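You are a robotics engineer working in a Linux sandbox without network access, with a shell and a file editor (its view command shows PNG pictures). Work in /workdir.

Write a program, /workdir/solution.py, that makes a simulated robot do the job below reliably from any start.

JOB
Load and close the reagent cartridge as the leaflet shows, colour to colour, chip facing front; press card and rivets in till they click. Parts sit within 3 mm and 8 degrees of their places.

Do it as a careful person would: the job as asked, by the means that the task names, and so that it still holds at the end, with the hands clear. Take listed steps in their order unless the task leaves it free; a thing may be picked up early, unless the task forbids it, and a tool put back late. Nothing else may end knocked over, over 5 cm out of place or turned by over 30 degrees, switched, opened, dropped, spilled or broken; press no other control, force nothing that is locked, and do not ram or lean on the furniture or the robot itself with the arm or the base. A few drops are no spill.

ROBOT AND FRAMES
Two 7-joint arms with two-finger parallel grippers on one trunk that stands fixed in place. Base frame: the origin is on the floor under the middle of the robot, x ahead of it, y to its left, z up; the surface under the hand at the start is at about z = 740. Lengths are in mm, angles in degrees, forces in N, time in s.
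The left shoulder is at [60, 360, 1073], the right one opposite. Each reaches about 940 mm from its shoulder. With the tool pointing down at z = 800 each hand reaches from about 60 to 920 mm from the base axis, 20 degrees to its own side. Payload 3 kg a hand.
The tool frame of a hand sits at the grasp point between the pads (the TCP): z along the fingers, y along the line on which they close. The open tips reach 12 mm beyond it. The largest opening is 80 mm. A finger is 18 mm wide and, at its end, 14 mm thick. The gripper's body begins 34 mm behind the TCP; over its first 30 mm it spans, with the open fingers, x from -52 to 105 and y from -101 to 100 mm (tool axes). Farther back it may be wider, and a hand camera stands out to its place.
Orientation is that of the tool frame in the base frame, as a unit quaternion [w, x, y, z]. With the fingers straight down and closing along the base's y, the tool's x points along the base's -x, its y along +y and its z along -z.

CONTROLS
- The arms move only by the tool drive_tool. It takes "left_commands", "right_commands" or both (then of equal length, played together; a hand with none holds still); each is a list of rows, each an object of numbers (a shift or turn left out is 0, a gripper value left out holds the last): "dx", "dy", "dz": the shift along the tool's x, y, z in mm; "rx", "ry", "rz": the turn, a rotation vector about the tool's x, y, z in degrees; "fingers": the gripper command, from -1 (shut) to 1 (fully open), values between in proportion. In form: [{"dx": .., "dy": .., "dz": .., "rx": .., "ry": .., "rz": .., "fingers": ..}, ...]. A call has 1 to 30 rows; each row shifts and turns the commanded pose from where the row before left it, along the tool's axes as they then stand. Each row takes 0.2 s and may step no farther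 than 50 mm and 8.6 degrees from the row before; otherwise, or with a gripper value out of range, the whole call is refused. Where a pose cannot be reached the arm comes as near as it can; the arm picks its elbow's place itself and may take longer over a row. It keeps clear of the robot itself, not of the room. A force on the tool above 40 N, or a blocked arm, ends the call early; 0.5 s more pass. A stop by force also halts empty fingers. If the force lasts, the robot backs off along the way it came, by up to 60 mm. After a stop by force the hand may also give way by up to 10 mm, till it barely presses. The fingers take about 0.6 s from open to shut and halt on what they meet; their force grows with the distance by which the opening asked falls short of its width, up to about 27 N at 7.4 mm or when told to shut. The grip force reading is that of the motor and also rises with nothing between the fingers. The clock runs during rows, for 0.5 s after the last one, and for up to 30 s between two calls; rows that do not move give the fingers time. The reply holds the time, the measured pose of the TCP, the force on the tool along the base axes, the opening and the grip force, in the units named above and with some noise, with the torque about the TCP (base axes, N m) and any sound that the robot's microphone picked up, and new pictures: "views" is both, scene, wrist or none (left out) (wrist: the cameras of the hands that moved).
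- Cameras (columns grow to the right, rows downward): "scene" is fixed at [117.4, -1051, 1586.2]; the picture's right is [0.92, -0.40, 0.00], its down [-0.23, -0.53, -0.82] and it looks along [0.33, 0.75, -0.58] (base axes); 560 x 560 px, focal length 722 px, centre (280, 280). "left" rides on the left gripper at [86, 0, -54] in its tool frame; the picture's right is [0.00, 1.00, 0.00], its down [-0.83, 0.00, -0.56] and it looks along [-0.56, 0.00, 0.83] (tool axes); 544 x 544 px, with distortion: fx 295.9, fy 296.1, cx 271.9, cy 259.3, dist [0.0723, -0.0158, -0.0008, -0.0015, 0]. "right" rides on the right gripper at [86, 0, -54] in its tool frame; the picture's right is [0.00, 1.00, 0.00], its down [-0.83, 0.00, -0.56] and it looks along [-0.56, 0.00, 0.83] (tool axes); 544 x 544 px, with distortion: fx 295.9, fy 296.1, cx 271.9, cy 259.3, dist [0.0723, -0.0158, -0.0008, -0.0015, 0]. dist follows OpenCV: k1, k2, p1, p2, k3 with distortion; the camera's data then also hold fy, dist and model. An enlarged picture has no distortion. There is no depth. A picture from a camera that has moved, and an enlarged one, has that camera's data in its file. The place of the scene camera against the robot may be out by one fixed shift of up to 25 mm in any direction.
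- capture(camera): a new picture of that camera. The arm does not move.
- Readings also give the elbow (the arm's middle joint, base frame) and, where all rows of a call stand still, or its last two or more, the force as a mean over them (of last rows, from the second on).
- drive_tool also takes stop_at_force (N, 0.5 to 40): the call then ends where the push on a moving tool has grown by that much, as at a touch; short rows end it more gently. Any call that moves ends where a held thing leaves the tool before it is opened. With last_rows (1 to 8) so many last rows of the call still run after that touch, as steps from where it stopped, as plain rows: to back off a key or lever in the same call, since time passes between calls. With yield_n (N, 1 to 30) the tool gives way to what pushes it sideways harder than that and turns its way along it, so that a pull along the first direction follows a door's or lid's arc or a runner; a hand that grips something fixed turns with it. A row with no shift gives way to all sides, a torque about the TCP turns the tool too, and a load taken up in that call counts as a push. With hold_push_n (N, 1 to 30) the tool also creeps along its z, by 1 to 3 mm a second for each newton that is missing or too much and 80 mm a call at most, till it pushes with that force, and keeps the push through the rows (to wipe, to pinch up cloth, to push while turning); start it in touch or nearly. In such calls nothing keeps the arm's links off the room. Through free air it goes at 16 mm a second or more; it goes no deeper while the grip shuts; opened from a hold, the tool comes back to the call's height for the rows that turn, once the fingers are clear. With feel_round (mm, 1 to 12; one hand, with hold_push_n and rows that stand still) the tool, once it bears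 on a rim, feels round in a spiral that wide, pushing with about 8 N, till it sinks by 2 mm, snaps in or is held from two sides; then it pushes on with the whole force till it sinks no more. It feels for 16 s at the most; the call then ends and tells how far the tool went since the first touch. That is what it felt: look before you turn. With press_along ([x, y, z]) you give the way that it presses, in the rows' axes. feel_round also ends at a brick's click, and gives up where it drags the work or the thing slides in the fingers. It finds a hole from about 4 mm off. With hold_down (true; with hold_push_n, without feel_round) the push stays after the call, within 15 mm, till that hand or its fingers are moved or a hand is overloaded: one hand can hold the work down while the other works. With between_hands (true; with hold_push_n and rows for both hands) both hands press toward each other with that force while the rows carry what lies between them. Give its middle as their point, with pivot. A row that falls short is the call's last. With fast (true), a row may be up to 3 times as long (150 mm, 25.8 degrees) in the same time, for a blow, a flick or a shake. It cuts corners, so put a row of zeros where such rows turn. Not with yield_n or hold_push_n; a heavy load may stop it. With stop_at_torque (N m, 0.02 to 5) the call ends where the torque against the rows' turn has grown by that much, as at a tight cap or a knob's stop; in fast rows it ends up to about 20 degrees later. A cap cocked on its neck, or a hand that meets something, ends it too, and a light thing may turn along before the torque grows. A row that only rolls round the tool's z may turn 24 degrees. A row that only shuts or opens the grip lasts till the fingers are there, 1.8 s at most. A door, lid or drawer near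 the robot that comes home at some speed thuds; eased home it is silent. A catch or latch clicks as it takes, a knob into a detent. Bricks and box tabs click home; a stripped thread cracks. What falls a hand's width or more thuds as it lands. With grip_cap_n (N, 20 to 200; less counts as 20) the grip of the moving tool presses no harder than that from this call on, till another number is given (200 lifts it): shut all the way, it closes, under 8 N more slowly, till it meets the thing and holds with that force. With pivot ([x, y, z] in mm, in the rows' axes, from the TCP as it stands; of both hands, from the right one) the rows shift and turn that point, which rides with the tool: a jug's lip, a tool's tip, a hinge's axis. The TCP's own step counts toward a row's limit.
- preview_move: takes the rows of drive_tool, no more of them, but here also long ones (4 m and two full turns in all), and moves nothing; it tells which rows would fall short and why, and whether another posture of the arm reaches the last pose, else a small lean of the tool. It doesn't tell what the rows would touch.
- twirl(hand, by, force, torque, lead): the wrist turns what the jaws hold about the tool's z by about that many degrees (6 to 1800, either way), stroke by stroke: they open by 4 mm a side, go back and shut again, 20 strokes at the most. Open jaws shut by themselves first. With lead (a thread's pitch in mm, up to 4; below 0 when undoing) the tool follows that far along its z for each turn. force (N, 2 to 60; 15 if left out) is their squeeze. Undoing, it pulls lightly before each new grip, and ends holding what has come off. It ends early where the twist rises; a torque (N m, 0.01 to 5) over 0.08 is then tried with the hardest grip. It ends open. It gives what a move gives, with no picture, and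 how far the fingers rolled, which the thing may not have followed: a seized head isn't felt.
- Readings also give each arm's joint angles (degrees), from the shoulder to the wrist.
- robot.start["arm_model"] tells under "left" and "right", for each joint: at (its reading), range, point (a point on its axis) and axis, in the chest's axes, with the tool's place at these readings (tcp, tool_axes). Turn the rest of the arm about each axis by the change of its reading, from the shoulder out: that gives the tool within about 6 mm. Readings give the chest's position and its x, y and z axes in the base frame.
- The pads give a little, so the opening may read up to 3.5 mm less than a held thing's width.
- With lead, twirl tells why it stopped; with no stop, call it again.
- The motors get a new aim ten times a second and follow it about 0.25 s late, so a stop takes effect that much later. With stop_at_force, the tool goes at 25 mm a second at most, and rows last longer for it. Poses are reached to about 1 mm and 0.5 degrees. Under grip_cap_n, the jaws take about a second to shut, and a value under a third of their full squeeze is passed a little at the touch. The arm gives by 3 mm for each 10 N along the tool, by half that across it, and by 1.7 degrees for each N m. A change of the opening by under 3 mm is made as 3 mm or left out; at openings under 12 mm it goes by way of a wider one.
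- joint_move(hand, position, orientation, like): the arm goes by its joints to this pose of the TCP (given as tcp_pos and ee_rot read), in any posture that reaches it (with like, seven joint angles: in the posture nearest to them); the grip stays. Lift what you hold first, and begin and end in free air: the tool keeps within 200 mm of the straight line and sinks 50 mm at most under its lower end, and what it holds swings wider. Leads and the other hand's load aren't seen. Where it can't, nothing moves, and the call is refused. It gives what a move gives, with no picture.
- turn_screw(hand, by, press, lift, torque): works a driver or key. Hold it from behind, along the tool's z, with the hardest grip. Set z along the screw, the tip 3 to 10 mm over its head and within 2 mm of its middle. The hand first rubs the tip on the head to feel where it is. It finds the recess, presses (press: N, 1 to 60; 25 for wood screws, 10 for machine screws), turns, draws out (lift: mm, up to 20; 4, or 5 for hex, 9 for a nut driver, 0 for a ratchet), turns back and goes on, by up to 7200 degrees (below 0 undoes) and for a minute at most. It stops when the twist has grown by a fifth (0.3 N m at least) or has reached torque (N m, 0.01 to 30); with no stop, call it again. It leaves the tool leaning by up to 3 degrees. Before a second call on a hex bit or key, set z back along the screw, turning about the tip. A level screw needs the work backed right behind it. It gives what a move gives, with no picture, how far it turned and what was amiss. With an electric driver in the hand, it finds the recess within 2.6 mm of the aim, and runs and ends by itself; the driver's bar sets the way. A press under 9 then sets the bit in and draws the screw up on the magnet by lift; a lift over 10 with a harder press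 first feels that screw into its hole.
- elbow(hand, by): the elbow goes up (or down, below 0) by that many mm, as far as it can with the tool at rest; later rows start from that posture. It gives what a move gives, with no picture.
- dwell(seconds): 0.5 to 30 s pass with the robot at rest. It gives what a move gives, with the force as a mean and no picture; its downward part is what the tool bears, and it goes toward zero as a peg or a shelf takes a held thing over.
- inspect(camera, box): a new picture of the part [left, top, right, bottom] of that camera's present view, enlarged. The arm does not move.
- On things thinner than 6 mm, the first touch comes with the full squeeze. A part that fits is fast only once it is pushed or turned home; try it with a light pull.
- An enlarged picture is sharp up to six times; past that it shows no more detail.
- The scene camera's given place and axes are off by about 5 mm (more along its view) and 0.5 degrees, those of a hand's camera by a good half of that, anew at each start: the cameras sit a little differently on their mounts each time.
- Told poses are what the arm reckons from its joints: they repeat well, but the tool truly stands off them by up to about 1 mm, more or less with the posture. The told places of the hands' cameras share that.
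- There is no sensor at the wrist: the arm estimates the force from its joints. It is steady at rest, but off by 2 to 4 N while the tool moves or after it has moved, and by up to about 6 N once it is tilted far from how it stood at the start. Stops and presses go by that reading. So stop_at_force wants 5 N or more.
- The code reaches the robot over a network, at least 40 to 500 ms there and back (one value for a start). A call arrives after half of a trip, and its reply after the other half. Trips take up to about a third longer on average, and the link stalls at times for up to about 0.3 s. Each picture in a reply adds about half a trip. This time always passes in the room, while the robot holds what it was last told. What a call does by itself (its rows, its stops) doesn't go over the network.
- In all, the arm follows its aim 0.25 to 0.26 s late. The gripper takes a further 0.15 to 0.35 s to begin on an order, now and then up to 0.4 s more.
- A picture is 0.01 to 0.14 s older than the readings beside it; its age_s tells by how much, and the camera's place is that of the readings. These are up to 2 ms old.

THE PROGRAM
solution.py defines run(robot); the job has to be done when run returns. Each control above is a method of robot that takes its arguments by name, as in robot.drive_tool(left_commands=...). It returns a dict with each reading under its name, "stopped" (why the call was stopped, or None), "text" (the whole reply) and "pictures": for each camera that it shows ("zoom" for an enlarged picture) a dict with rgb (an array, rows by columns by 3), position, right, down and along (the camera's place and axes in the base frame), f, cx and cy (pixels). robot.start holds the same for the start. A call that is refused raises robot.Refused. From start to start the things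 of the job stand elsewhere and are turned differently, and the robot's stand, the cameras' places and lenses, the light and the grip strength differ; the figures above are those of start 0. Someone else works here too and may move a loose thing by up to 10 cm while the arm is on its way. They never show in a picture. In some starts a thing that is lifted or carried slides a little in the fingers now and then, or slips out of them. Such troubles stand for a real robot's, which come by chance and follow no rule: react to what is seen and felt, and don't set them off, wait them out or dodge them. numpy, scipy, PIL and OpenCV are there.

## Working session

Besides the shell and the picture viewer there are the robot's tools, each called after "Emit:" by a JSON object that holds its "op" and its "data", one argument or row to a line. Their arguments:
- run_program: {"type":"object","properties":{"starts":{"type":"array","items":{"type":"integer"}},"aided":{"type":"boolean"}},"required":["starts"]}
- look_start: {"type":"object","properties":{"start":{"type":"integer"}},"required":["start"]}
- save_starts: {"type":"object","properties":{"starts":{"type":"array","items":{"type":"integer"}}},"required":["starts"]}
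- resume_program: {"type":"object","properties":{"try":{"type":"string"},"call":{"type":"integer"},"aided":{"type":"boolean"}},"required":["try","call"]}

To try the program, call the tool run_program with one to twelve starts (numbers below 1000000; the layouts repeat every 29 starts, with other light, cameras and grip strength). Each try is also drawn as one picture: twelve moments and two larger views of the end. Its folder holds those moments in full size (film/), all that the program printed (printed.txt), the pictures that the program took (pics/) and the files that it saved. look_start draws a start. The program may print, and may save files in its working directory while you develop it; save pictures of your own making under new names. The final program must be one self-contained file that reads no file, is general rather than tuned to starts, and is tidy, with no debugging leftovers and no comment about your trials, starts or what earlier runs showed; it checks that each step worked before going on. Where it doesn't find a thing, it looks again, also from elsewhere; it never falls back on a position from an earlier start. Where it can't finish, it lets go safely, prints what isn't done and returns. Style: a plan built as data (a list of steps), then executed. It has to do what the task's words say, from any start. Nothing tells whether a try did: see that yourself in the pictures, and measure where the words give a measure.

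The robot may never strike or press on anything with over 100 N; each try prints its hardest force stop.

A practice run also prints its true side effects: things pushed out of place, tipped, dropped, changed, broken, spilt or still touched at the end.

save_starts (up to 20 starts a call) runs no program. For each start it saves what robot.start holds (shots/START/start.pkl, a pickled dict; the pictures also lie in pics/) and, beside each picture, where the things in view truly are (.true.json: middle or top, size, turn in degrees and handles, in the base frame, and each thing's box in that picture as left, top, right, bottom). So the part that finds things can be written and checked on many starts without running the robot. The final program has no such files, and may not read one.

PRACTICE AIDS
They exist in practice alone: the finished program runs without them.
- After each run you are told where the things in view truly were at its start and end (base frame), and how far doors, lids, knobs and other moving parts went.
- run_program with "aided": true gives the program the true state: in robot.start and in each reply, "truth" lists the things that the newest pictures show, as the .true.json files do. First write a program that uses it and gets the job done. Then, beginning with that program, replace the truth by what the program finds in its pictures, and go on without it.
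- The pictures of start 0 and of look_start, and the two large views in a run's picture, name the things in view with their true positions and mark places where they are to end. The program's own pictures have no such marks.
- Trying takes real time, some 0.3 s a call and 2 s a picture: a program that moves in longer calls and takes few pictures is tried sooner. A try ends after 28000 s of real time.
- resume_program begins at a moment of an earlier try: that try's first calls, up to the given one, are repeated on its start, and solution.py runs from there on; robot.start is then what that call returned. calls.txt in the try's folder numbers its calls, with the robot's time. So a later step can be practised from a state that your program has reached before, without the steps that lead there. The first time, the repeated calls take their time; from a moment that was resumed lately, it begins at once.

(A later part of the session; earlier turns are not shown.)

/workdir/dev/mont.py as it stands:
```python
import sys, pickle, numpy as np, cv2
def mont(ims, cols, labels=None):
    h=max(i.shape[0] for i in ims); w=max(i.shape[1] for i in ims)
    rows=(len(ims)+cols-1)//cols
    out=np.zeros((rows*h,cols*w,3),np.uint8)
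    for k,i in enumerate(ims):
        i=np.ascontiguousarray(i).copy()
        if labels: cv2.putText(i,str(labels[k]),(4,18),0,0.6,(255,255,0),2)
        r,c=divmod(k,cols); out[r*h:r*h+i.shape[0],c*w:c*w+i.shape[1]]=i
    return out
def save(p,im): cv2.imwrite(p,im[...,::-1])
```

```bash
cd /workdir && sed -n 920,1112p solution.py; sed -n 1646,1942p solution.py
```

```text
CRUISE_HEIGHT = TABLE_HEIGHT + 100     # the least for an empty hand
MARGIN = 12                            # kept all round the hand and its load on their way
SLIDE = 6                              # kept below them as well, since a load may slide in the fingers


def hand_skin(opening):
    """Points on the hand in tool axes, and the room that each of them needs."""
    pieces = ([(moved(matrix, FINGER_SKIN), 0.7) for matrix in finger_poses(opening)]
              + [(PALM_SKIN, 4), (WRIST_SKIN, 14)])
    return (np.concatenate([points for points, _ in pieces]),
            np.concatenate([np.full(len(points), float(room)) for points, room in pieces]))


def crowding(points, needs, obstacles, comfort=5.0):
    """For each row of points, how tight it is among the obstacles: 0 with room to spare, inf with too little."""
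    count, width = points.shape[:2]
    tightness, points = np.zeros(count), points.reshape(-1, 3)
    needs = np.broadcast_to(needs, (count, width)).ravel()
    reach = needs + comfort
    depth = points[:, 2] - reach
    places = np.arange(len(points))
    for solid in sorted(obstacles, key=lambda solid: -solid.high[2]):
        places = places[(depth[places] < solid.high[2]) & np.isfinite(tightness)[places // width]]
        near = places
        for axis in (0, 1):
            values = points[near, axis]
            near = near[(values > solid.low[axis] - reach[near]) & (values < solid.high[axis] + reach[near])]
        if len(near):
            room = np.full(count, comfort)
            np.minimum.at(room, near // width, solid.clearance(points[near]) - needs[near])
            tightness += np.where(room < 0, np.inf, (1 - room / comfort) ** 2)
    return tightness


def carried(tools, points):
    """The points as they lie with each of the poses."""
    return points @ tools[:, :3, :3].transpose(0, 2, 1) + tools[:, None, :3, 3]


class Relief:
    """For each place, the height above which there is the margin to all obstacles."""
    CELL, CORNER, SIZE = 4, np.array([-100, -1300]), np.array([350, 650])

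    def __init__(self, obstacles):
        heights = np.zeros(self.SIZE, "f4")
        for solid in obstacles:
            area = tuple(map(slice, self.cells(solid.low), self.cells(solid.high) + 1))
            places = np.moveaxis(np.mgrid[area], 0, -1) * self.CELL + self.CORNER
            heights[area] = np.maximum(heights[area], solid.top(places))
        disc = cv2.getStructuringElement(cv2.MORPH_ELLIPSE, (2 * MARGIN // self.CELL + 1,) * 2)
        self.heights = cv2.dilate(heights, disc) + MARGIN

    def cells(self, points):
        return np.rint((points[..., :2] - self.CORNER) / self.CELL).astype(int).clip(0, self.SIZE - 1)

    def lift(self, points):
        """For each row of points, by how much it has to be raised."""
        cells = self.cells(points)
        return (self.heights[cells[..., 0], cells[..., 1]] - points[..., 2]).max(1)


class Bench:
    """What is known of the work place, and how the hands get about in it."""

    def __init__(self, robot, parts):
        self.robot, self.parts = robot, parts
        self.arms = [Arm(robot, name) for name in ("left", "right")]
        self.hands = list(self.arms)      # the arms that are fit for work
        self.frame = self.leaflet = None  # the poses of the cartridge and the leaflet
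        self.board = None                # that of the mat with its racks, on which the cartridge has some play
        self.move = None                 # the move that was begun last
        self.album = []                  # the pictures of the present search

    def point(self, u, v, w=0.0):
        return moved(self.frame, (u, v, w))

    def local(self, points):
        return moved(inv(self.frame), points)

    def furniture(self):
        if self.frame is None:
            return []
        board = self.frame if self.board is None else self.board
        fixed = [solid.at(board) for solid in (TABLE, MAT, PARTITION, *FIXTURES.solids)] + CARTRIDGE.at(self.frame)
        return fixed + (LEAFLET.at(self.leaflet) if self.leaflet is not None else [])

    def loose(self, *without):
        return [solid for part in self.parts if part.pose is not None and part not in without
                for solid in part.shape.at(self.frame @ part.seat if self.is_seated(part) else part.pose)]

    def obstacles(self, *without):
        return self.furniture() + self.loose(*without)

    def misfit(self, part):
        """How far the part is from its seat: sideways (mm), upward (mm) and in angle."""
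        if part.pose is None:
            return np.full(3, np.inf)
        offset = inv(self.frame @ part.seat) @ part.pose
        away = moved(offset, part.shape.centre) - part.shape.centre
        span = part.kind.symmetry
        twist = (heading(offset[:, 0]) + span / 2) % span - span / 2 if span else 0
        above = (moved(offset, part.shape.corners) - part.shape.corners)[:, 2].max()
        return np.array([norm(away[:2]), above, np.hypot(angle(offset[:3, 2], UP), twist)])

    def is_seated(self, part):
        return bool((abs(self.misfit(part)) < (4.5, 2.8, 6)).all())

    def floor(self, point, solids):
        """The height of what lies under the point, edges aside."""
        below = [solid.high[2] for solid in solids
                 if norm(solid.centre[:2] - point[:2]) < solid.radius and solid.clearance(point * [1, 1, 0]) < -2]
        return max(below, default=0.0)

    def effort(self, arm, tools, obstacles):
        """How awkward each pose is for the arm itself; inf where it cannot take it."""
        _, awkward, forearm = arm.postures(tools)
        return awkward + crowding(forearm, 72.0, obstacles, comfort=40.0)

    def park(self, arm):
        if not arm.parked:
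            self.travel(arm, arm.upright([470, 780 * np.sign(arm.shoulder[1]), 1020], arm.roll(arm.aim)), alone=False)
            arm.parked = True

    def free_route(self, arm, target, load):
        """A way to above the target that stays clear of everything.

        A load goes slowly, and where it would not fall far or out of reach.
        """
        obstacles = self.obstacles()
        relief, direct = Relief(obstacles), arm.route(target, 24 if len(load) else 40)
        points = np.r_[hand_skin(arm.width)[0][::2], load]
        if not len(load):
            direct[:, 2, 3] = np.maximum(direct[:, 2, 3], CRUISE_HEIGHT)
        steps = np.arange(len(direct))
        kept = [0, -1] if len(load) else steps
        slopes = 12 * np.maximum(abs(steps - steps[:, None]) - 0.5, 0)
        routes = []
        for swerves in itertools.product((0, -30, 30, -60, 60, -100, -150) if len(load) else (0, -70, -150), repeat=2):
            tools = direct.copy()
            tools[:, 0, 3] += np.interp(steps / steps[-1], (0, 0.25, 0.75, 1), (0, *swerves, 0))
            tools = arm.drawn_in(tools)
            lifts = relief.lift(carried(tools, points)) + SLIDE
            lifts[kept] = np.maximum(lifts[kept], 0)
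            tools[:, 2, 3] = (tools[:, 2, 3] + lifts - slopes).max(1)
            astray = np.maximum(abs(self.local(tools[:, :3, 3])[:, 1] + 90) - 110, 0).mean() if len(load) else 0
            cost = tools[:, 2, 3].mean() + 0.06 * np.abs(swerves).sum() + 0.4 * astray
            routes += [(cost + lift, raised(tools, lift)) for lift in (0, 40, 100, 200)]
        for cost, tools in sorted(routes, key=lambda route: route[0]):
            if cost < CRUISE_HEIGHT + 450 and np.isfinite(crowding(arm.postures(tools)[2], 70.0, obstacles)).all():
                return tools
        raise Trouble(f"the {arm.name} hand finds no free way")

    def travel(self, arm, target, load=np.zeros((0, 3)), alone=True):
        """Bring the tool to the pose from above, with the load (points in tool axes) clear of everything."""
        if alone:
            self.park(self.arms[arm is self.arms[0]])
        for again in (False, True):
            if again or not len(load):
                arm.unwind(max(arm.aim[2, 3] - 10, CRUISE_HEIGHT + 40))
            first, *onward = self.free_route(arm, target, load)
            arm.drive(first, *[None] * int(first[2, 3] - arm.aim[2, 3] > 3), *onward, None, target, None, step=48)
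            if arm.stopped:
                raise Trouble(f"a move was {arm.stopped.split(';')[0]}")
            if arm.is_at(target):
                return
        raise Trouble(f"the {arm.name} hand cannot reach its place")

    def viewpoint(self, arm, target, distance, roll, slant):
        """The pose with the fingers down from which the camera sees the target at that slant from above."""
        ahead = arm.mount[:3, 3] + distance * turn("y", -slant)[:3, 2]
        tool = arm.upright(target, roll)
        return tool @ shift(*-ahead)

    def look(self, target, radius, roll=0.0, distance=250.0, slant=20.0, arm=None):
        """A picture of the target from above, the hand turned by about that much."""
        obstacles, choices = self.obstacles(), []
        for candidate in [arm] if arm else self.hands:
            offsets = np.array(list(itertools.product((0, 20, -20, 45, -45), (0, 50, 110), (0, 43 - slant))))
            tools = np.array([self.viewpoint(candidate, target, distance + farther, roll + aside, slant + lower)
                              for aside, farther, lower in offsets])
            points, needs = hand_skin(80)
            costs = (self.effort(candidate, tools, obstacles) + crowding(carried(tools, points), needs + 15, obstacles)
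                     + abs(offsets) @ [0.04, 0.01, 0.06] + 0.7 * candidate.parked)
            choices.append((costs.min(), candidate, tools[costs.argmin()]))
        cost, arm, tool = min(choices, key=lambda choice: choice[0])
        if not np.isfinite(cost):
            raise Trouble("no hand can look there")
        self.travel(arm, tool)
        return arm.picture(target, radius)


# ---------------------------------------------------------------- finding the cartridge and the leaflet

ONE_HALT = 18.0      # what it counts that a part will have to be set down and taken once more
HANDY = np.array([500, 0, TABLE_HEIGHT])     # a place that both hands reach with ease


@dataclass
class Move:
    """One hand takes a part at the start pose and lets go of it at the goal (poses of the part, base axes)."""
    cost: float
    part: Part
    arm: Arm
    grip: Grip
    start: np.ndarray
    goal: np.ndarray
    seats: bool = False
    drags: bool = False
    held: np.ndarray = None      # the tool's pose in the part's axes, as last measured


def alike(kind, matrix):
    """The poses in which the part looks as it does in this one; a round one that lies has its x axis up."""
    first = 0 if kind.symmetry or abs(matrix[2, 2]) > 0.999 else heading(matrix[2, :2])
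    step = kind.symmetry or (15 if abs(matrix[2, 2]) > 0.8 else 360)
    return np.array([matrix @ turn("z", first + spin) for spin in range(0, 360, step)])


def grounded(bench, part):
    """The part's pose, settled on what bears it, which takes the small errors out of its measured height and tilt.

    One that sticks in a hole is left as it was measured.
    """
    shape = part.shape
    for holder in [*part.kind.holders, raised(part.seat, part.kind.catch)]:
        away = bench.local(part.middle) - moved(holder, shape.centre)
        if norm(away) < 5:
            return raised(part.pose, -away[2])
    middle = moved(part.pose, shape.skin.mean(0))
    levers = moved(part.pose, np.r_[shape.skin, shape.corners]) - middle
    points = middle + levers - 1.5 * unit(levers * [1, 1, 0])
    tops = np.array([solid.top(points[:, :2]) for solid in bench.obstacles(part)])
    if (tops.max(0) > points[:, 2] + 4.5).mean() > 0.02:
        return part.pose
    gaps = points[:, 2] - np.where(tops < points[:, 2] + 4.5, tops, 0).max(0, initial=0)
    for sway in (0.25 if part.kind is CARDS else 0.12, 0):
        rest = linprog([1, 0, 0], np.c_[-np.ones(len(gaps)), -levers[:, 1], levers[:, 0]], gaps,
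                       bounds=[(-4, 5), (-sway, sway), (-sway, sway)])
        if rest.success and rest.x[0] > -3.9 and abs(rest.x[1:]).max() <= 0.92 * sway:
            return nudged(part.pose, np.r_[0, 0, rest.x, 0], middle)
    return part.pose


def least_opening(hold, tools):
    """How far the fingers must open to come straight down round the part."""
    return hold.width and min(hold.width + 5 + 45 * abs(tools[..., 2, 1]).max(), 80)


def holds(bench, poses, choices, obstacles):
    """For each choice of (arm, grip) that fits any of the part's poses among the obstacles: the cost with each."""
    tightness = {}
    for hold in dict.fromkeys(hold for _, hold in choices):
        tools = poses @ hold.tool
        heel = abs(tools[:, 2, 1])
        level = (tools[:, 2, 2] < -0.25) & (heel < np.clip(heel.min() + 0.05, 0.24, 0.6))
        tightness[hold] = np.where(level, 3 * heel, np.inf)
        if level.any():
            points, needs = hand_skin(least_opening(hold, tools[level]))
            tightness[hold][level] += crowding(carried(tools[level], points), needs, obstacles)
    found = {}
    for arm in bench.hands:
        own = [hold for other, hold in choices if other is arm]
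        costs = np.reshape([tightness[hold] for hold in own], (len(own), len(poses)))
        fits = np.isfinite(costs)
        if fits.any():
            tools = np.array([poses @ hold.tool for hold in own])[fits]
            costs[fits] += bench.effort(arm, np.r_[tools, raised(tools, HOVER)], obstacles).reshape(2, -1).max(0)
            found.update({(arm, hold): row for hold, row in zip(own, costs) if np.isfinite(row).any()})
    return found


def best_of(found, poses):
    """For each choice, its least cost and the pose that goes with it."""
    return {choice: (costs.min(), poses[costs.argmin()]) for choice, costs in found.items() if costs.min() < np.inf}


def dislike(part, arm, hold):
    return hold.penalty + 0.4 * arm.parked + 0.5 * part.mishaps.count((arm, hold)) ** 2


def joined(part, starts, goals, **more):
    """The cheapest move with a choice that fits at both ends, or None."""
    return cheapest(Move(starts[choice][0] + cost + dislike(part, *choice), part, *choice,
                         starts[choice][1], goal, **more)
                    for choice, (cost, goal) in goals.items() if choice in starts)


def cheapest(moves):
    return min(filter(None, moves), key=lambda move: move.cost, default=None)


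def things_on_mat(bench, part):
    return [solid for solid in bench.obstacles(part) if solid.high[2] > bench.frame[2, 3] + 2]


def free_spots(bench, part):
    """A few points far apart on which the part can be set down with room about it."""
    grid = np.array(list(itertools.product(range(-440, 441, 20), range(-200, 61, 20), [-100.0])))
    points = moved(bench.frame, grid)
    room = np.min([solid.clearance(points) for solid in things_on_mat(bench, part)], 0)
    inward = -MAT.clearance(grid)
    room[abs(inward) < part.shape.radius + 12] = 0
    points[:, 2] = bench.frame[2, 3] - MAT_THICKNESS * (inward < 0)
    merit, spots = np.minimum(room, 90) + 15 * (inward > 0), []
    while len(spots) < 7 and room.max() > part.shape.radius + 15:
        spots.append(points[np.where(room > part.shape.radius + 15, merit, -1).argmax()])
        room[norm(points - spots[-1], axis=1) < 120] = 0
    return spots


def cover_halts(bench, part, start):
    """The places on the mat that have room for the cover; it is in the way where it is, so the farther the better."""
    poses = np.array([bench.frame @ shift(u, v) for u in range(-280, 281, 40) for v in (-180, -20, 28)])
    poses = poses[np.isfinite(crowding(carried(poses, part.shape.skin), 5.0, things_on_mat(bench, part)))]
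    ways = norm(poses[:, :3, 3] - start, axis=1)
    return [(poses[index] @ sweep("z", 0, 360, 180), 11 - min(ways[index], 240) / 30)
            for index in np.argsort(-ways)[:6]]


def halts(bench, part):
    """The places where the part can be left on its way: the poses that it may have there, and what that costs."""
    turns = np.array(sweep("z", 0, 360, 20))
    start = (part.trace if part.pose is None else part.pose)[:3, 3]
    if part.kind is COVERS:
        return cover_halts(bench, part, start)
    return [(pose(spot + stance[:3, 3]) @ turns @ resting(part.shape, stance),
             3 + (norm(spot - start) + norm(spot - bench.frame[:3, 3])) / 500)
            for spot in free_spots(bench, part) for stance in part.kind.stances]


def suited(part, choices, goal):
    """The choices with which the part may be brought to that pose.

    The card's back does not show which end is its top: taken from there, it is toppled over and not stood up.
    """
    if part.kind is not CARDS or abs(goal[2, 2]) < 0.5:
        return choices
    return [(arm, hold) for arm, hold in choices if hold.tool[1, 2] * (1 if topples(goal) else -1) < 0.3]


def topples(matrix):
    return abs(matrix[2, :3]).max() < 0.99


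def seat_goals(bench, part, choices):
    """For the choices that can put the part into its seat, the cost and the pose."""
    poses = alike(part.kind, raised(bench.frame @ part.seat, part.kind.catch))
    return best_of(holds(bench, poses, suited(part, choices, poses[0]), bench.obstacles(part)), poses)


def all_choices(bench, part):
    return list(itertools.product(bench.hands, part.kind.grips))


def plan_onward(bench, part, starts, may_seat=True, must_gain=False):
    """The best move from those starts: into the seat, or else to a place from which the next grip leads on."""
    moves = [joined(part, starts, seat_goals(bench, part, starts), seats=True) if may_seat else None]
    if moves[0] and moves[0].cost < 7:
        return moves[0]
    obstacles, choices = bench.obstacles(part), all_choices(bench, part)
    remaining = {(arm, hold): ONE_HALT for arm, hold in choices if hold.penalty < 1}
    remaining.update({choice: cost for choice, (cost, _) in seat_goals(bench, part, choices).items()})
    present = min(cost + dislike(part, *choice) + remaining.get(choice, 2 * ONE_HALT)
                  for choice, (cost, _) in starts.items())
    for poses, cost in halts(bench, part):
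        drops = holds(bench, poses, suited(part, starts, poses[0]), obstacles)
        onward = np.full(len(poses), 3 * ONE_HALT)
        if topples(poses[0]):
            onward[:] = (0.5 if part.kind is CARDS else 1.5) * ONE_HALT
        elif drops:
            for choice, costs in holds(bench, poses, remaining, obstacles).items():
                onward = np.minimum(onward, costs + choice[1].penalty + remaining[choice])
        if must_gain:
            onward[onward > present - 3] = np.inf
        moves.append(joined(part, starts,
                            best_of({choice: row + cost + onward for choice, row in drops.items()}, poses)))
    return cheapest(moves)


def starts_for(bench, part, *without):
    """The ways to take the part where it is, were those other parts gone."""
    poses = alike(part.kind, grounded(bench, part))
    obstacles = bench.obstacles(part, *without) + part.shape.at(poses[0])
    return best_of(holds(bench, poses, all_choices(bench, part), obstacles), poses)


def plan_move(bench, part, may_seat=True):
    starts = starts_for(bench, part)
    return plan_onward(bench, part, starts, may_seat, must_gain=may_seat) if starts else None


def neighbours(bench, part, within):
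    """The loose parts that come so near to the part's middle, the nearest first; not one on which it lies."""
    gaps = {}
    for other in bench.parts:
        if other is not part and other.pose is not None and not bench.is_seated(other):
            solids = other.shape.at(other.pose)
            if not 0 < bench.floor(part.middle, solids) < part.middle[2]:
                gaps[other] = min(solid.clearance(part.middle) for solid in solids)
    return sorted((other for other in gaps if gaps[other] < within), key=gaps.get)


def plan_room(bench, part):
    """A move that takes away a neighbour for which the fingers cannot get at the part."""
    near = neighbours(bench, part, 130)[:5]
    for count in range(len(near) + 1):
        if starts_for(bench, part, *near[:count]):
            return plan_move(bench, near[count - 1], may_seat=False) if count else None
    return None


def plan_way_out(bench, part):
    """Take the part to a better place, or drag it if that promises well; otherwise a close neighbour goes first."""
    move = plan_move(bench, part, may_seat=False)
    if move and gap(move.start, move.goal)[0] > 50:
        return move
    move = plan_drag(bench, part)
    if move and move.cost < 22:
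        return move
    return next(filter(None, (plan_move(bench, other, may_seat=False) for other in neighbours(bench, part, 55))), move)


def touches(bench, part, start):
    """The best few ways to lay the shut fingertips on the part: on the middle of its top, or toward one side."""
    points = moved(start, part.shape.skin)
    top = points[points[:, 2] > points[:, 2].max() - 3]
    sides = np.argsort(top @ bench.frame[:3, :3] @ circle(4).T, axis=0)[:1 + len(top) // 3]
    spots = [(top.mean(0), 0), *[(point, 2) for point in top[sides].mean(0)]]
    tips = [Grip(inv(start) @ pose(point, bench.frame[:3, :3]) @ turn("z", yaw) @ turn("y", lean) @ FINGERS_DOWN
                 @ shift(-x, -y, -12), 0, penalty + norm([lean / 2, x, y]) / 10)
            for lean, x in ((0, 0), (0, -7), (0, 7), (15, 5), (25, -9), (45, -9), (65, -9), (-25, 9))
            for point, penalty in spots for y in (0, -10, 10) for yaw in np.arange(0, 360, 22.5)]
    found = best_of(holds(bench, start[None], list(itertools.product(bench.hands, tips)), bench.obstacles(part)),
                    [start])
    return dict(sorted(found.items(), key=lambda item: item[1][0] + item[0][1].penalty)[:10])


def plan_drag(bench, part):
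    """A move that draws a part out of a tight or far place, if need be shoving loose things a little aside with it.

    The part and the fingertips may sink on their way, so lower things that it does not lie on count as raised.
    """
    start, obstacles, movable = grounded(bench, part), bench.obstacles(part), neighbours(bench, part, 200)
    fixed, points = bench.obstacles(part, *movable), moved(start, part.shape.skin)
    snags = [solid.at(shift(z=5)) for other in movable for solid in other.shape.at(other.pose)
             if solid.high[2] < points[:, 2].max() + 2 and solid.clearance(points).min() > 2]
    starts = touches(bench, part, start)
    lengths = np.arange(8, 129, 8)
    ways = lengths[:, None, None] * circle(16) @ bench.frame[:3, :3].T
    poses = np.array([pose(way) @ start for way in ways.reshape(-1, 3)])

    def so_far(values, gather=np.maximum):
        return gather.accumulate(values.reshape(ways.shape[:2])).ravel()

    stuck, bumps = (np.isinf(so_far(crowding(carried(poses, part.shape.skin), -1.5, solids)))
                    for solids in (fixed, obstacles + snags))
    first, middles = moved(start, part.shape.centre), carried(poses, part.shape.centre[None])[:, 0]
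    costs = 7 + 8 * part.dragged + lengths.repeat(16) * (1 / 30 + 0.25 * bumps + 1.5 * stuck)
    sound = np.isin(lengths, (16, 32, 48, 72, 96, 128)).repeat(16) & (costs < costs.min() + 50)
    sound &= so_far(8 * bumps, np.add) <= 24
    sound &= bench.local(1.5 * middles - 0.5 * first)[:, 1] > min(-245, bench.local(first)[1])
    onward = np.where(sound, 30 + (norm(middles - HANDY, axis=1) - norm(first - HANDY)) / 20, np.inf)
    for spin in inv(start) @ alike(part.kind, start)[:2]:
        for which, solids in ((sound & ~bumps, obstacles), (sound & bumps, fixed)):
            found = holds(bench, poses[which] @ spin, all_choices(bench, part), solids) if which.any() else {}
            onward[which] = np.min([onward[which], *[row + 3 * hold.penalty for (_, hold), row in found.items()]],
                                   axis=0)
    goals = {choice: so_far(row) + costs + onward
             for choice, row in holds(bench, poses, starts, obstacles + snags).items()}
    return joined(part, starts, best_of(goals, poses), drags=True)


def next_move(bench, parts):
    """A move that brings one of the parts on, the first if it is easy; failing that, one that makes room."""
    moves = []
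    for part in parts:
        moves.append(plan_move(bench, part))
        if moves[-1] and moves[-1].cost < 5:
            return moves[-1]
    move = cheapest(moves)
    if move and len(move.part.mishaps) > 1 and abs(move.start[2, 2]) < 0.5:
        return cheapest([move, plan_drag(bench, move.part)])
    move = move or next(filter(None, (plan(bench, part) for plan in (plan_room, plan_way_out) for part in parts)), None)
    if move is None:
        parts[0].lose()
        raise Trouble(f"no grip fits on the {parts[0].name}")
    return move


# ---------------------------------------------------------------- handling the parts
```

View /workdir/runs/033_start1010/film.png

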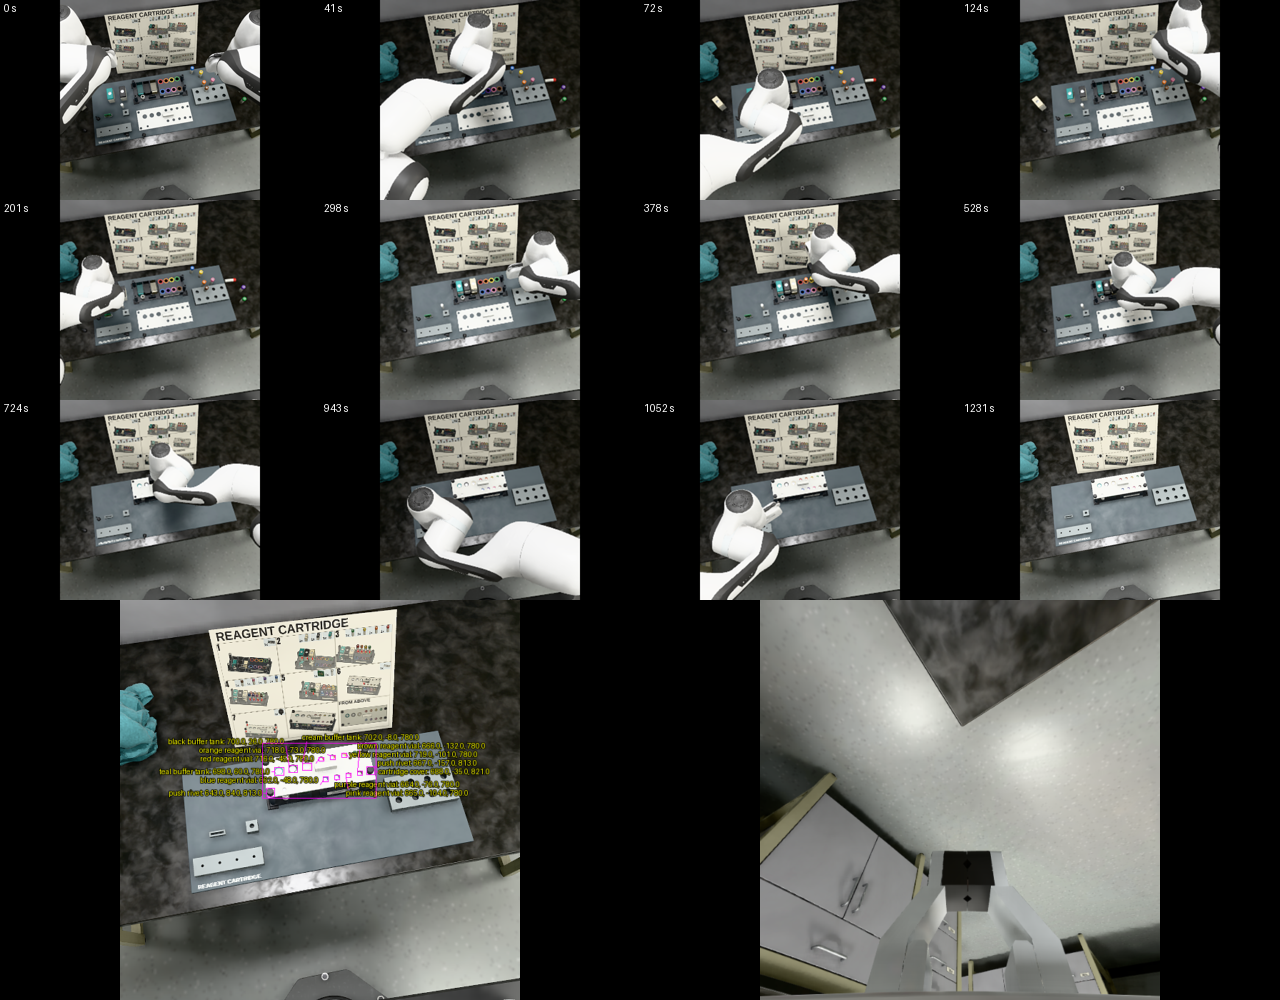

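```bash
cd /workdir && cat dev/lib.py | head -80; sed -n 512,845p solution.py
```

```text
"exec the src files into this namespace, with offline helpers"
import sys,glob,pickle,time,os,json
sys.path.insert(0,'/workdir/dev')
from mont import mont,save
for _f in sorted(glob.glob('/workdir/src/*.py')): exec(compile(open(_f).read(),_f,'exec'))
np.set_printoptions(precision=2,suppress=True,linewidth=170)
class FakeRobot:
    class Refused(Exception): pass
    def __init__(s,start): s.start=start
def start_of(n): return FakeRobot(pickle.load(open(f'/workdir/shots/{n}/start.pkl','rb')))
def show(pic,items=(),k=1,gamma=.7,flip=True):
    im=(255*(pic.rgb/255.)**gamma).astype('u1')
    if k!=1: im=cv2.resize(im,None,fx=k,fy=k,interpolation=cv2.INTER_CUBIC)
    for it in items:
        pts,col=it if isinstance(it,tuple) else (it,(255,0,0))
        for q in (pic.project(pts)[0]+.5)*k-.5:
            if abs(q).max()<1e4: cv2.circle(im,(int(round(q[0]*16)),int(round(q[1]*16))),16,col,-1,cv2.LINE_AA,4)
    return np.ascontiguousarray(im[::-1,::-1]) if flip else im
def load_log(s):
    "bench + pictures of the newest collect run of that start"
    f=sorted(glob.glob(f'/workdir/runs/*_start{s}/log.pkl'))[-1]; D=pickle.load(open(f,'rb'))
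    b=Bench(FakeRobot(D['start']),[]); b.frame=D['frame']; P={}
    for e in D['log']:
        a=[a for a in b.arms if a.name==e['arm']][0]; a.width=e['width']
        p=Picture(e['data'],a); p.truth=e['truth']; P.setdefault(e['tag'],[]).append(p)
    return b,P
def load_cal(s):
    b,P=load_log(s); b.frame,b.leaflet,C=pickle.load(open(f'/workdir/tmp/cal{s}.pkl','rb'))
    for a,c in zip(b.arms,C): a.correction=c
    b.board=b.frame
    return b,P
def truths(b,P):
    T={}
    for k in P:
        for p in P[k]:
            tr=p.truth
            if isinstance(tr,dict): tr=tr.get('things',tr)
            for t in tr or []:
                if 'centre' in t and 'shirt' not in t['name']: T[(t['name'],tuple(np.round(np.array(t['centre'])/3)))]=t
    return list(T.values())
def crops(pics,c,r=45,items=(),n=6,size=300,others=()):
    out=[]
    for p in pics:
        if not p.shows(np.array(c,float),10): continue
        q,sc=p.project(np.array(c,float)); k=size/(2*r*sc); M=np.array([[k,0,size/2-k*q[0]],[0,k,size/2-k*q[1]]])
        im=cv2.warpAffine((255*(p.rgb/255.)**.65).astype('u1'),M,(size,size),flags=cv2.INTER_CUBIC)
        for sh,T in items:
            for x in p.project(p.outline(sh,T,list(others))[0])[0]@M[:,:2].T+M[:,2]: cv2.circle(im,(int(x[0]*16),int(x[1]*16)),13,(255,0,0),-1,cv2.LINE_AA,4)
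        out.append(im[::-1,::-1])
    return (out+[np.zeros((size,size,3),'u1')]*n)[:n]
def plan_view(b,pics,k=1.3):
    "ortho mosaic of the bench with the believed parts"
    us,vs=np.arange(-520,520,1/k),np.arange(170,-300,-1/k); pts=moved(b.frame,np.stack(np.meshgrid(us,vs,[0.]),-1)[:,:,0]); im=np.zeros(pts.shape,'u1'); best=np.full(pts.shape[:2],1e9)
    for p in pics:
        d=norm(pts-p.eye,axis=2)+1e9*~p.shows(pts); m=d<best; best[m]=d[m]; im[m]=sample((255*(p.rgb/255.)**.65).astype('u1'),p.project(pts)[0])[m]
    for p in b.parts:
        if p.pose is None: continue
        for s in p.shape.at(p.pose):
            q=(b.local(s.corners)[:,:2]*[1,-1]+[520,170])*k; cv2.polylines(im,[cv2.convexHull(q.astype('i4'))],True,(255,0,0),1)
    return im
def load_parts(s):
    b,P=load_cal(s); b.parts=make_parts()
    for p,T in zip(b.parts,pickle.load(open(f'/workdir/tmp/parts{s}.pkl','rb'))): p.pose=T
    return b,P
def load_fits(run):
    d=glob.glob(f'/workdir/runs/{run}')[0]; out=[]
    with open(d+'/fits.pkl','rb') as f:
        while True:
            try: out.append(pickle.load(f))
            except EOFError: break
    return out
def repic(q):
    p=Picture.__new__(Picture); p.rgb=cv2.imdecode(q['rgb'],1); p.arm=None; p.told=q['cam']; p.f=q['f']; p.middle=q['middle']; p.size=np.array(p.rgb.shape[1::-1]); p.tool=q['tool']; p.opening=q['opening']; p.fingers=fingers(p.tool,p.opening); return p
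def fit_view(e,size=480,k=0):
    p=repic(e['pics'][k]); sh=globals()[e['shape']]; oth=[Solid(c,None,a) for c,a in e['others']]
    im=show(p,[(p.outline(sh,e['pose'],oth)[0],(255,0,0))],k=size/p.size[0]); cv2.putText(im,'%d %s'%(e['n'],e['ctx']),(4,16),0,.5,(255,255,0),1); return im
exec(open('/workdir/dev/fd.py').read())
GRIP_FORCE = 20.0        # N; the parts are of thin plastic


def tool_heading(tool):
    """The hand's turn about the upright, 0 with the camera toward the robot."""
    return np.degrees(np.arctan2(-tool[..., 0, 1], tool[..., 1, 1]))


def line(start, end, step):
    """Poses from the start to the end, each within one row of the one before."""
    distance, turned_by = gap(start, end)
    count = int(max(distance / step, turned_by / 8.4)) + 1
    return [between(start, end, (index + 1) / count) for index in range(count)]


class Arm:
    """One arm with its gripper and camera."""

    def __init__(self, robot, name):
        self.robot, self.name = robot, name
        start, model = robot.start, robot.start["arm_model"][name]
        chest = pose(start["chest position"], np.transpose(start["chest axes"]))
        self.joint_points = moved(chest, model["point"])
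        self.joint_axes = unit(np.array(model["axis"]) @ chest[:3, :3].T)
        self.zero_joints, self.limits = np.array(model["at"]), np.array(model["range"]).T
        self.zero_tool = chest @ pose(model["tcp"], Rotation.from_matrix(np.transpose(model["tool_axes"])).as_matrix())
        self.shoulder = self.joint_points[0]
        self.heard_click = False         # since it was last cleared
        self.read(start)
        self.aim, self.opening = self.pose, 80.0
        self.mount = inv(pose(self.pose[:3, 3], self.zero_tool[:3, :3])) @ camera_pose(start["pictures"][name])
        self.lens = start["pictures"][name]
        self.correction = np.eye(4)      # of the camera's told pose, in its own axes
        self.frame = None                # the cartridge's pose as this arm reckons it
        self.parked = False

    def read(self, reply):
        w, x, y, z = reply[f"{self.name}_ee_rot"]
        self.pose = pose(reply[f"{self.name}_tcp_pos"], Rotation.from_quat([x, y, z, w]).as_matrix())
        self.width = reply[f"{self.name}_grip_width"]
        self.joints = np.array(reply[f"{self.name}_joint angles"])
        self.stopped, self.clock = reply.get("stopped"), reply["clock"]
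        self.heard_click |= "snap" in str(reply.get("heard"))

    @property
    def is_loaded(self):
        return self.opening == 0 and self.width > 1.5 and "left the tool" not in str(self.stopped)

    def is_at(self, target):
        distance, turned_by = gap(self.pose, target)
        return distance < 4 and turned_by < 2

    def kinematics(self, joints):
        """For rows of joint angles: the tool's poses, and a point and the direction of each joint's axis."""
        axes, origin = np.tile(np.eye(3), (len(joints), 1, 1)), 0
        points, directions = [], []
        for point, axis, turns in zip(self.joint_points, self.joint_axes, np.radians(joints - self.zero_joints).T):
            points.append(origin + axes @ point)
            directions.append(axes @ axis)
            cross, turns = np.cross(np.eye(3), axis), turns[:, None, None]
            axes = axes @ (np.eye(3) + np.sin(turns) * cross + (1 - np.cos(turns)) * (cross @ cross))
            origin = points[-1] - axes @ point
        links = np.tile(np.eye(4), (len(joints), 1, 1))
        links[:, :3, :3], links[:, :3, 3] = axes, origin
        return links @ self.zero_tool, np.stack(points, 1), np.stack(directions, 1)

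    def bearing(self, tools):
        """The direction of the tool as seen from the shoulder."""
        return heading((tools[..., :3, 3] - self.shoulder).T)

    def roll(self, tools):
        """The last joint's angle if the tool pointed down."""
        middle = self.limits[:, 6].mean()
        roll = np.sign(self.joint_axes[6, 2]) * (tool_heading(tools) - self.bearing(tools))
        return (roll - middle + 180) % 360 - 180 + middle

    def upright(self, position, roll):
        """The pose with the fingers straight down and the last joint at that angle, or near its limit."""
        roll = np.clip(roll, *(self.limits[:, 6] + [8, -8]))
        turned_by = self.bearing(pose(position)) + np.sign(self.joint_axes[6, 2]) * roll
        return pose(position) @ turn("z", turned_by) @ FINGERS_DOWN

    def route(self, target, step):
        """Poses, a row apart, that lead to the target, with the fingers down for any long way or turn."""
        first, last = self.roll(self.aim), self.roll(target)
        first += 360 * np.round((self.joints[6] - first) / 360)
        distance, turned_by = gap(self.aim, target)
        corners = [self.aim, target]
        if distance > 150 or turned_by > 40 or abs(last - first) > 60:
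            count = 2 + int(abs(last - first) / 60)
            places = np.linspace(self.aim[:3, 3], target[:3, 3], count)
            corners[1:1] = map(self.upright, places, np.linspace(first, last, count))
        return np.array([self.aim] + [tool for a, b in zip(corners, corners[1:]) for tool in line(a, b, step)])

    def drawn_in(self, tools):
        """The poses, drawn toward the shoulder by as much as they would overstretch the arm."""
        elbow, wrist = self.joint_points[3:5]
        longest = norm(elbow - self.shoulder) + norm(wrist - elbow) - 6
        *aside, back = moved(inv(self.zero_tool), wrist)
        way = tools[:, :3, 3] + back * tools[:, :3, 2] - self.shoulder
        length = np.hypot((way * tools[:, :3, 2]).sum(1), norm(np.cross(way, tools[:, :3, 2]), axis=1) - norm(aside))
        tools = tools.copy()
        tools[:, :2, 3] -= 1.1 * np.maximum(length - longest, 0)[:, None] * unit(way[:, :2])
        return tools

    def postures(self, tools):
        """For each pose: the joint angles, how awkward they are (inf: out of reach), and points of the forearm."""
        joints = np.tile([0.0, 25, 0, 110, 0, 45, 0], (len(tools), 1))
        joints[:, 0] = self.bearing(tools) * np.sign(self.joint_axes[0, 2])
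        joints[:, 6] = self.roll(tools)
        low, high = self.limits
        for _ in range(22):
            reached, points, directions = self.kinematics(joints)
            shifts = (tools[:, :3, 3] - reached[:, :3, 3]) / 300
            turns = np.cross(reached[:, :3, :3], tools[:, :3, :3], axis=1).sum(2) / 2
            error = np.c_[shifts, turns]
            size = norm(error, axis=1)
            error *= np.minimum(1, 0.3 / (size + 1e-9))[:, None]
            columns = np.concatenate([np.cross(directions, reached[:, None, :3, 3] - points) / 300, directions], 2)
            ease = np.radians(np.maximum(low + 25 - joints, 0) - np.maximum(joints - high + 25, 0)) * 0.3
            ease[:, 2] -= 0.04 * np.radians(joints[:, 2])
            wanted = error - np.einsum("nji,nj->ni", columns, ease)
            gram = columns.transpose(0, 2, 1) @ columns + 2e-3 * np.eye(6)
            joints = joints + np.degrees(ease + (columns @ np.linalg.solve(gram, wanted[..., None]))[..., 0])
            joints = np.clip(joints, low, high)
        room = np.minimum(joints - low, high - joints)
        room[:, 3] = np.minimum(room[:, 3] + 5, joints[:, 3] - 36)
        awkward = (np.maximum(1 - room / 35, 0) ** 2).sum(1) * 3 + (joints[:, 2] / 70) ** 2
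        awkward[(size > 0.01) | (room.min(1) < 6)] = np.inf
        shares = np.linspace(0, 1, 6)[None, :, None]
        return joints, awkward, points[:, 4:5] * (1 - shares) + points[:, 3:4] * shares

    def call(self, rows, **options):
        """Play rows. The robot's own aim drifts from the one kept here, so that is drawn toward the reading."""
        for first in range(0, len(rows), 30):
            self.read(self.robot.drive_tool(**{f"{self.name}_commands": rows[first:first + 30]}, **options))
            if self.stopped:
                break
        distance, turned_by = gap(self.aim, self.pose)
        astray = self.stopped or distance > 1.5 or turned_by > 1
        self.aim = between(self.aim, self.pose, 1 if astray else 0.4)
        self.parked = False

    def drive(self, *targets, step=40.0, **options):
        """Go along straight lines through the poses; None is a short pause."""
        rows = []
        for target in targets:
            for onward in [self.aim] if target is None else line(self.aim, target, step):
                change, self.aim = inv(self.aim) @ onward, onward
                numbers = [*change[:3, 3], *rotation_vector(change[:3, :3]), self.opening / 40 - 1]
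                rows.append(dict(zip(ROW_KEYS, map(float, numbers))))
        self.call(rows, **options)

    def feel(self, target, force=8.0, step=4.0):
        """Go slowly to the pose, or till something is touched; tells how far short the tool stayed."""
        self.drive(target, step=step, stop_at_force=force)
        return gap(self.pose, target)[0]

    def pushing(self, force):
        """The options of a call that pushes straight down, whichever way the tool leans."""
        return {"hold_push_n": float(force), "press_along": (-self.pose[2, :3]).tolist()}

    def press(self, force, rows=6, **options):
        self.call([{}] * rows, **self.pushing(force), **options)
        self.aim = self.pose

    def rise(self, height):
        """Go straight up to that height. The first step is long: after a push the robot's aim lies deep."""
        for _ in range(3):
            if height - self.pose[2, 3] > 3:
                self.drive(raised(self.aim, height - self.aim[2, 3]), step=49)

    def set_opening(self, opening):
        self.opening = float(np.clip(opening, 0, 80))
        self.call([{"fingers": self.opening / 40 - 1}], grip_cap_n=GRIP_FORCE)

    def jump(self, target, joints):
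        """Go by the joints to the pose, in about that posture; tells whether the robot found a way."""
        x, y, z, w = Rotation.from_matrix(target[:3, :3]).as_quat().tolist()
        try:
            self.read(self.robot.joint_move(hand=self.name, position=target[:3, 3].tolist(),
                                            orientation=[w, x, y, z], like=joints.tolist()))
        except self.robot.Refused:
            return False
        self.aim, self.parked = self.pose, False
        return True

    def unwind(self, height):
        """Straight moves can wind the shoulder's joints up against each other; undo that, staying above that height.

        If it cannot be done on the spot, the upper arm is first stood nearly upright, where those joints turn freely.
        """
        joints = self.postures(self.aim[None])[0][0]
        if abs(joints - self.joints)[:3].max() < 50:
            return
        sag = self.pose[2, 3] - self.kinematics(np.linspace(self.joints, joints, 9))[0][:, 2, 3].min()
        self.rise(height + np.clip(sag, 0, 50) + 10)
        if not self.jump(self.aim, self.postures(self.aim[None])[0][0]):
            for twist in np.linspace(np.clip(self.joints[0], -135, 135), 0, 4):
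                joints = np.array([twist, np.copysign(10, self.joints[1]), -twist, 120, 0, 60, self.joints[6]])
                self.jump(self.kinematics(joints[None])[0][0], joints)

    def picture(self, target=None, radius=None):
        """A picture of the ball of that radius about the target, or of all that the camera sees."""
        size = self.lens["rgb"].shape[0]
        half, middle = size / 2, np.full(2, size / 2)
        if target is not None:
            point = moved(inv(self.pose @ self.mount @ self.correction), target)
            flat = point[:2] / point[2]
            half = np.clip(self.lens["f"] * radius * norm(point) / point[2] ** 2, size / 12, size / 2)
            middle = (flat * (1 + self.lens["dist"][0] * (flat @ flat)) * self.lens["f"]
                      + [self.lens["cx"], self.lens["cy"]])
        side = 2 * int(half)
        left, top = np.clip(middle - side / 2, 0, size - side).astype(int).tolist()
        reply = self.robot.inspect(camera=self.name, box=[left, top, left + side, top + side])
        return Picture(reply["pictures"]["zoom"], self)


# ---------------------------------------------------------------- pictures

def camera_pose(data):
    axes = np.transpose([data["right"], data["down"], data["along"]])
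    return pose(data["position"], Rotation.from_matrix(axes).as_matrix())


def sample(image, pixels):
    pixels = pixels.astype("f4")
    return cv2.remap(image, pixels[..., 0], pixels[..., 1], cv2.INTER_LINEAR, borderMode=cv2.BORDER_REPLICATE)


class Picture:
    """A picture without distortion, and where it was taken from."""

    def __init__(self, data, arm=None):
        self.arm, self.told, self.rgb = arm, camera_pose(data), data["rgb"]
        self.f, self.middle = data["f"], np.array([data["cx"], data["cy"]])
        if np.any(data.get("dist", 0)):
            lens = np.array([[self.f, 0, data["cx"]], [0, data["fy"], data["cy"]], [0, 0, 1]])
            self.rgb = cv2.undistort(self.rgb, lens, np.array(data["dist"]))
        self.size = np.array(self.rgb.shape[1::-1])
        self.tool = self.told @ inv(arm.mount) if arm else None
        self.opening = arm.width if arm else None
        self.fingers = fingers(self.tool, arm.width) if arm else []

    @property
    def camera(self):
        return self.told @ self.arm.correction if self.arm else self.told

    @property
    def eye(self):
        return self.camera[:3, 3]

    def project(self, points):
        """Pixels of points, and how many pixels a millimetre covers there."""
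        local = (points - self.eye) @ self.camera[:3, :3]
        scale = self.f / np.maximum(local[..., 2], 1e-3)
        return local[..., :2] * scale[..., None] + self.middle, scale

    def shows(self, points, border=3):
        pixels = self.project(points)[0]
        return ((pixels > border) & (pixels < self.size - 1 - border)).all(-1)

    @cached_property
    def tones(self):
        """The picture with its dark parts spread out."""
        return cv2.GaussianBlur(np.sqrt(self.rgb.astype("f4") + 12) * 16, (0, 0), 0.8)

    @cached_property
    def greens(self):
        """By how much each pixel is more green than red or blue."""
        return cv2.blur(self.rgb[..., 1].astype("f4") - self.rgb[..., ::2].max(2), (3, 3))

    @cached_property
    def grain(self):
        """The change of tone from pixel to pixel where there is no edge."""
        tones = self.tones[::3]
        return 0.25 + float(np.median(norm(tones[:, 2:] - tones[:, :-2], axis=2))) / 2

    def find_edges(self, points, normals, reach, green=False, glare=False):
        """How far each edge lies from its point along the normal (mm), and how clear it is (0 to 1).

        The outline is first shifted as a whole, so that a point does not settle on a neighbouring edge.
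        At the points that are marked as green, only an edge at which green ends counts, unless glare hides the green.
        """
        if not len(points):
            return np.zeros((2, 0))
        pixels, scales = self.project(points)
        scale = float(np.median(scales))
        across = normals @ self.camera[:3, :2]
        stretch = norm(across, axis=1) / scales
        across = unit(across)
        stride = max(0.5, scale / 12)
        count = int(np.ceil(max(reach * scale, 2) / stride))
        steps = np.arange(-count - 3, count + 4)
        lines = pixels[:, None] + stride * steps[:, None] * across[:, None]
        along = across[:, None, ::-1] * [1, -1] * max(1, 0.35 * scale)
        before, middle, after = (sample(self.tones, lines + side * along) for side in (-1, 0, 1))
        profile = (before + middle + after) / 3
        slope = norm(profile[:, 4:] - profile[:, :-4], axis=2) / (4 * stride)
        slant = norm(after - before, axis=2)[:, 2:-2] / (2 * max(1, 0.35 * scale))
        peaks = (slope[:, 1:-1] >= slope[:, 2:]) & (slope[:, 1:-1] > slope[:, :-2])
        sharp = np.maximum(slope - 0.7 * slant - np.percentile(slope, 10, axis=1)[:, None] * (count > 8), 0)[:, 1:-1]
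        clear = sharp ** 2 / (sharp ** 2 + (1.5 * self.grain) ** 2)
        if np.any(green):
            inside, outside = (np.maximum(sample(self.greens, lines[:, 3:-3] + side * scale * across[:, None]), least)
                               for side, least in ((-1.5, 8 * glare), (1.5, 0)))
            clear[green] *= np.clip((inside - 1.5 * outside) / 4, 0, 1)[green]
        merit = peaks * clear * (1 + 0.15 * np.log1p(sharp / self.grain))

        rows = np.arange(len(points))
        blurred = cv2.GaussianBlur(merit.astype("f4"), (0, 1), max(1.0, count / 6), borderType=cv2.BORDER_CONSTANT)
        grid = np.linspace(-count, count, 15)
        shifts = np.array([(x, y) for x in grid for y in grid if x * x + y * y <= count ** 2])
        places = np.rint(across @ shifts.T).astype(int).clip(-count, count)
        votes = blurred[rows[:, None], places + count].sum(0) * (1 - 0.2 * (shifts ** 2).sum(1) / count ** 2)
        window = np.exp(-0.5 * ((steps[3:-3] - places[:, [votes.argmax()]]) / max(2.0, count / 3)) ** 2)
        best = (merit * window).argmax(1)
        left, top, right = (slope[rows, best + side] for side in (0, 1, 2))
        fine = np.clip(0.5 * (left - right) / np.minimum(left - 2 * top + right, -1e-6), -0.5, 0.5)
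        return (best - count + fine) * stride * stretch, (peaks * clear)[rows, best]

    def sees(self, points, others):
        """Whether each point is in the picture, and hidden neither by the solids nor by the hand."""
        seen = self.shows(points)
        seen[seen] = ~hidden(points[seen], self.eye, others + self.fingers)
        return seen

    def outline(self, shape, matrix, others):
        """The part of a shape's outline that this picture can show."""
        points, normals, owners = shape.outline(matrix, self.eye)
        seen = self.sees(points, others)
        return points[seen], normals[seen], owners[seen]
```

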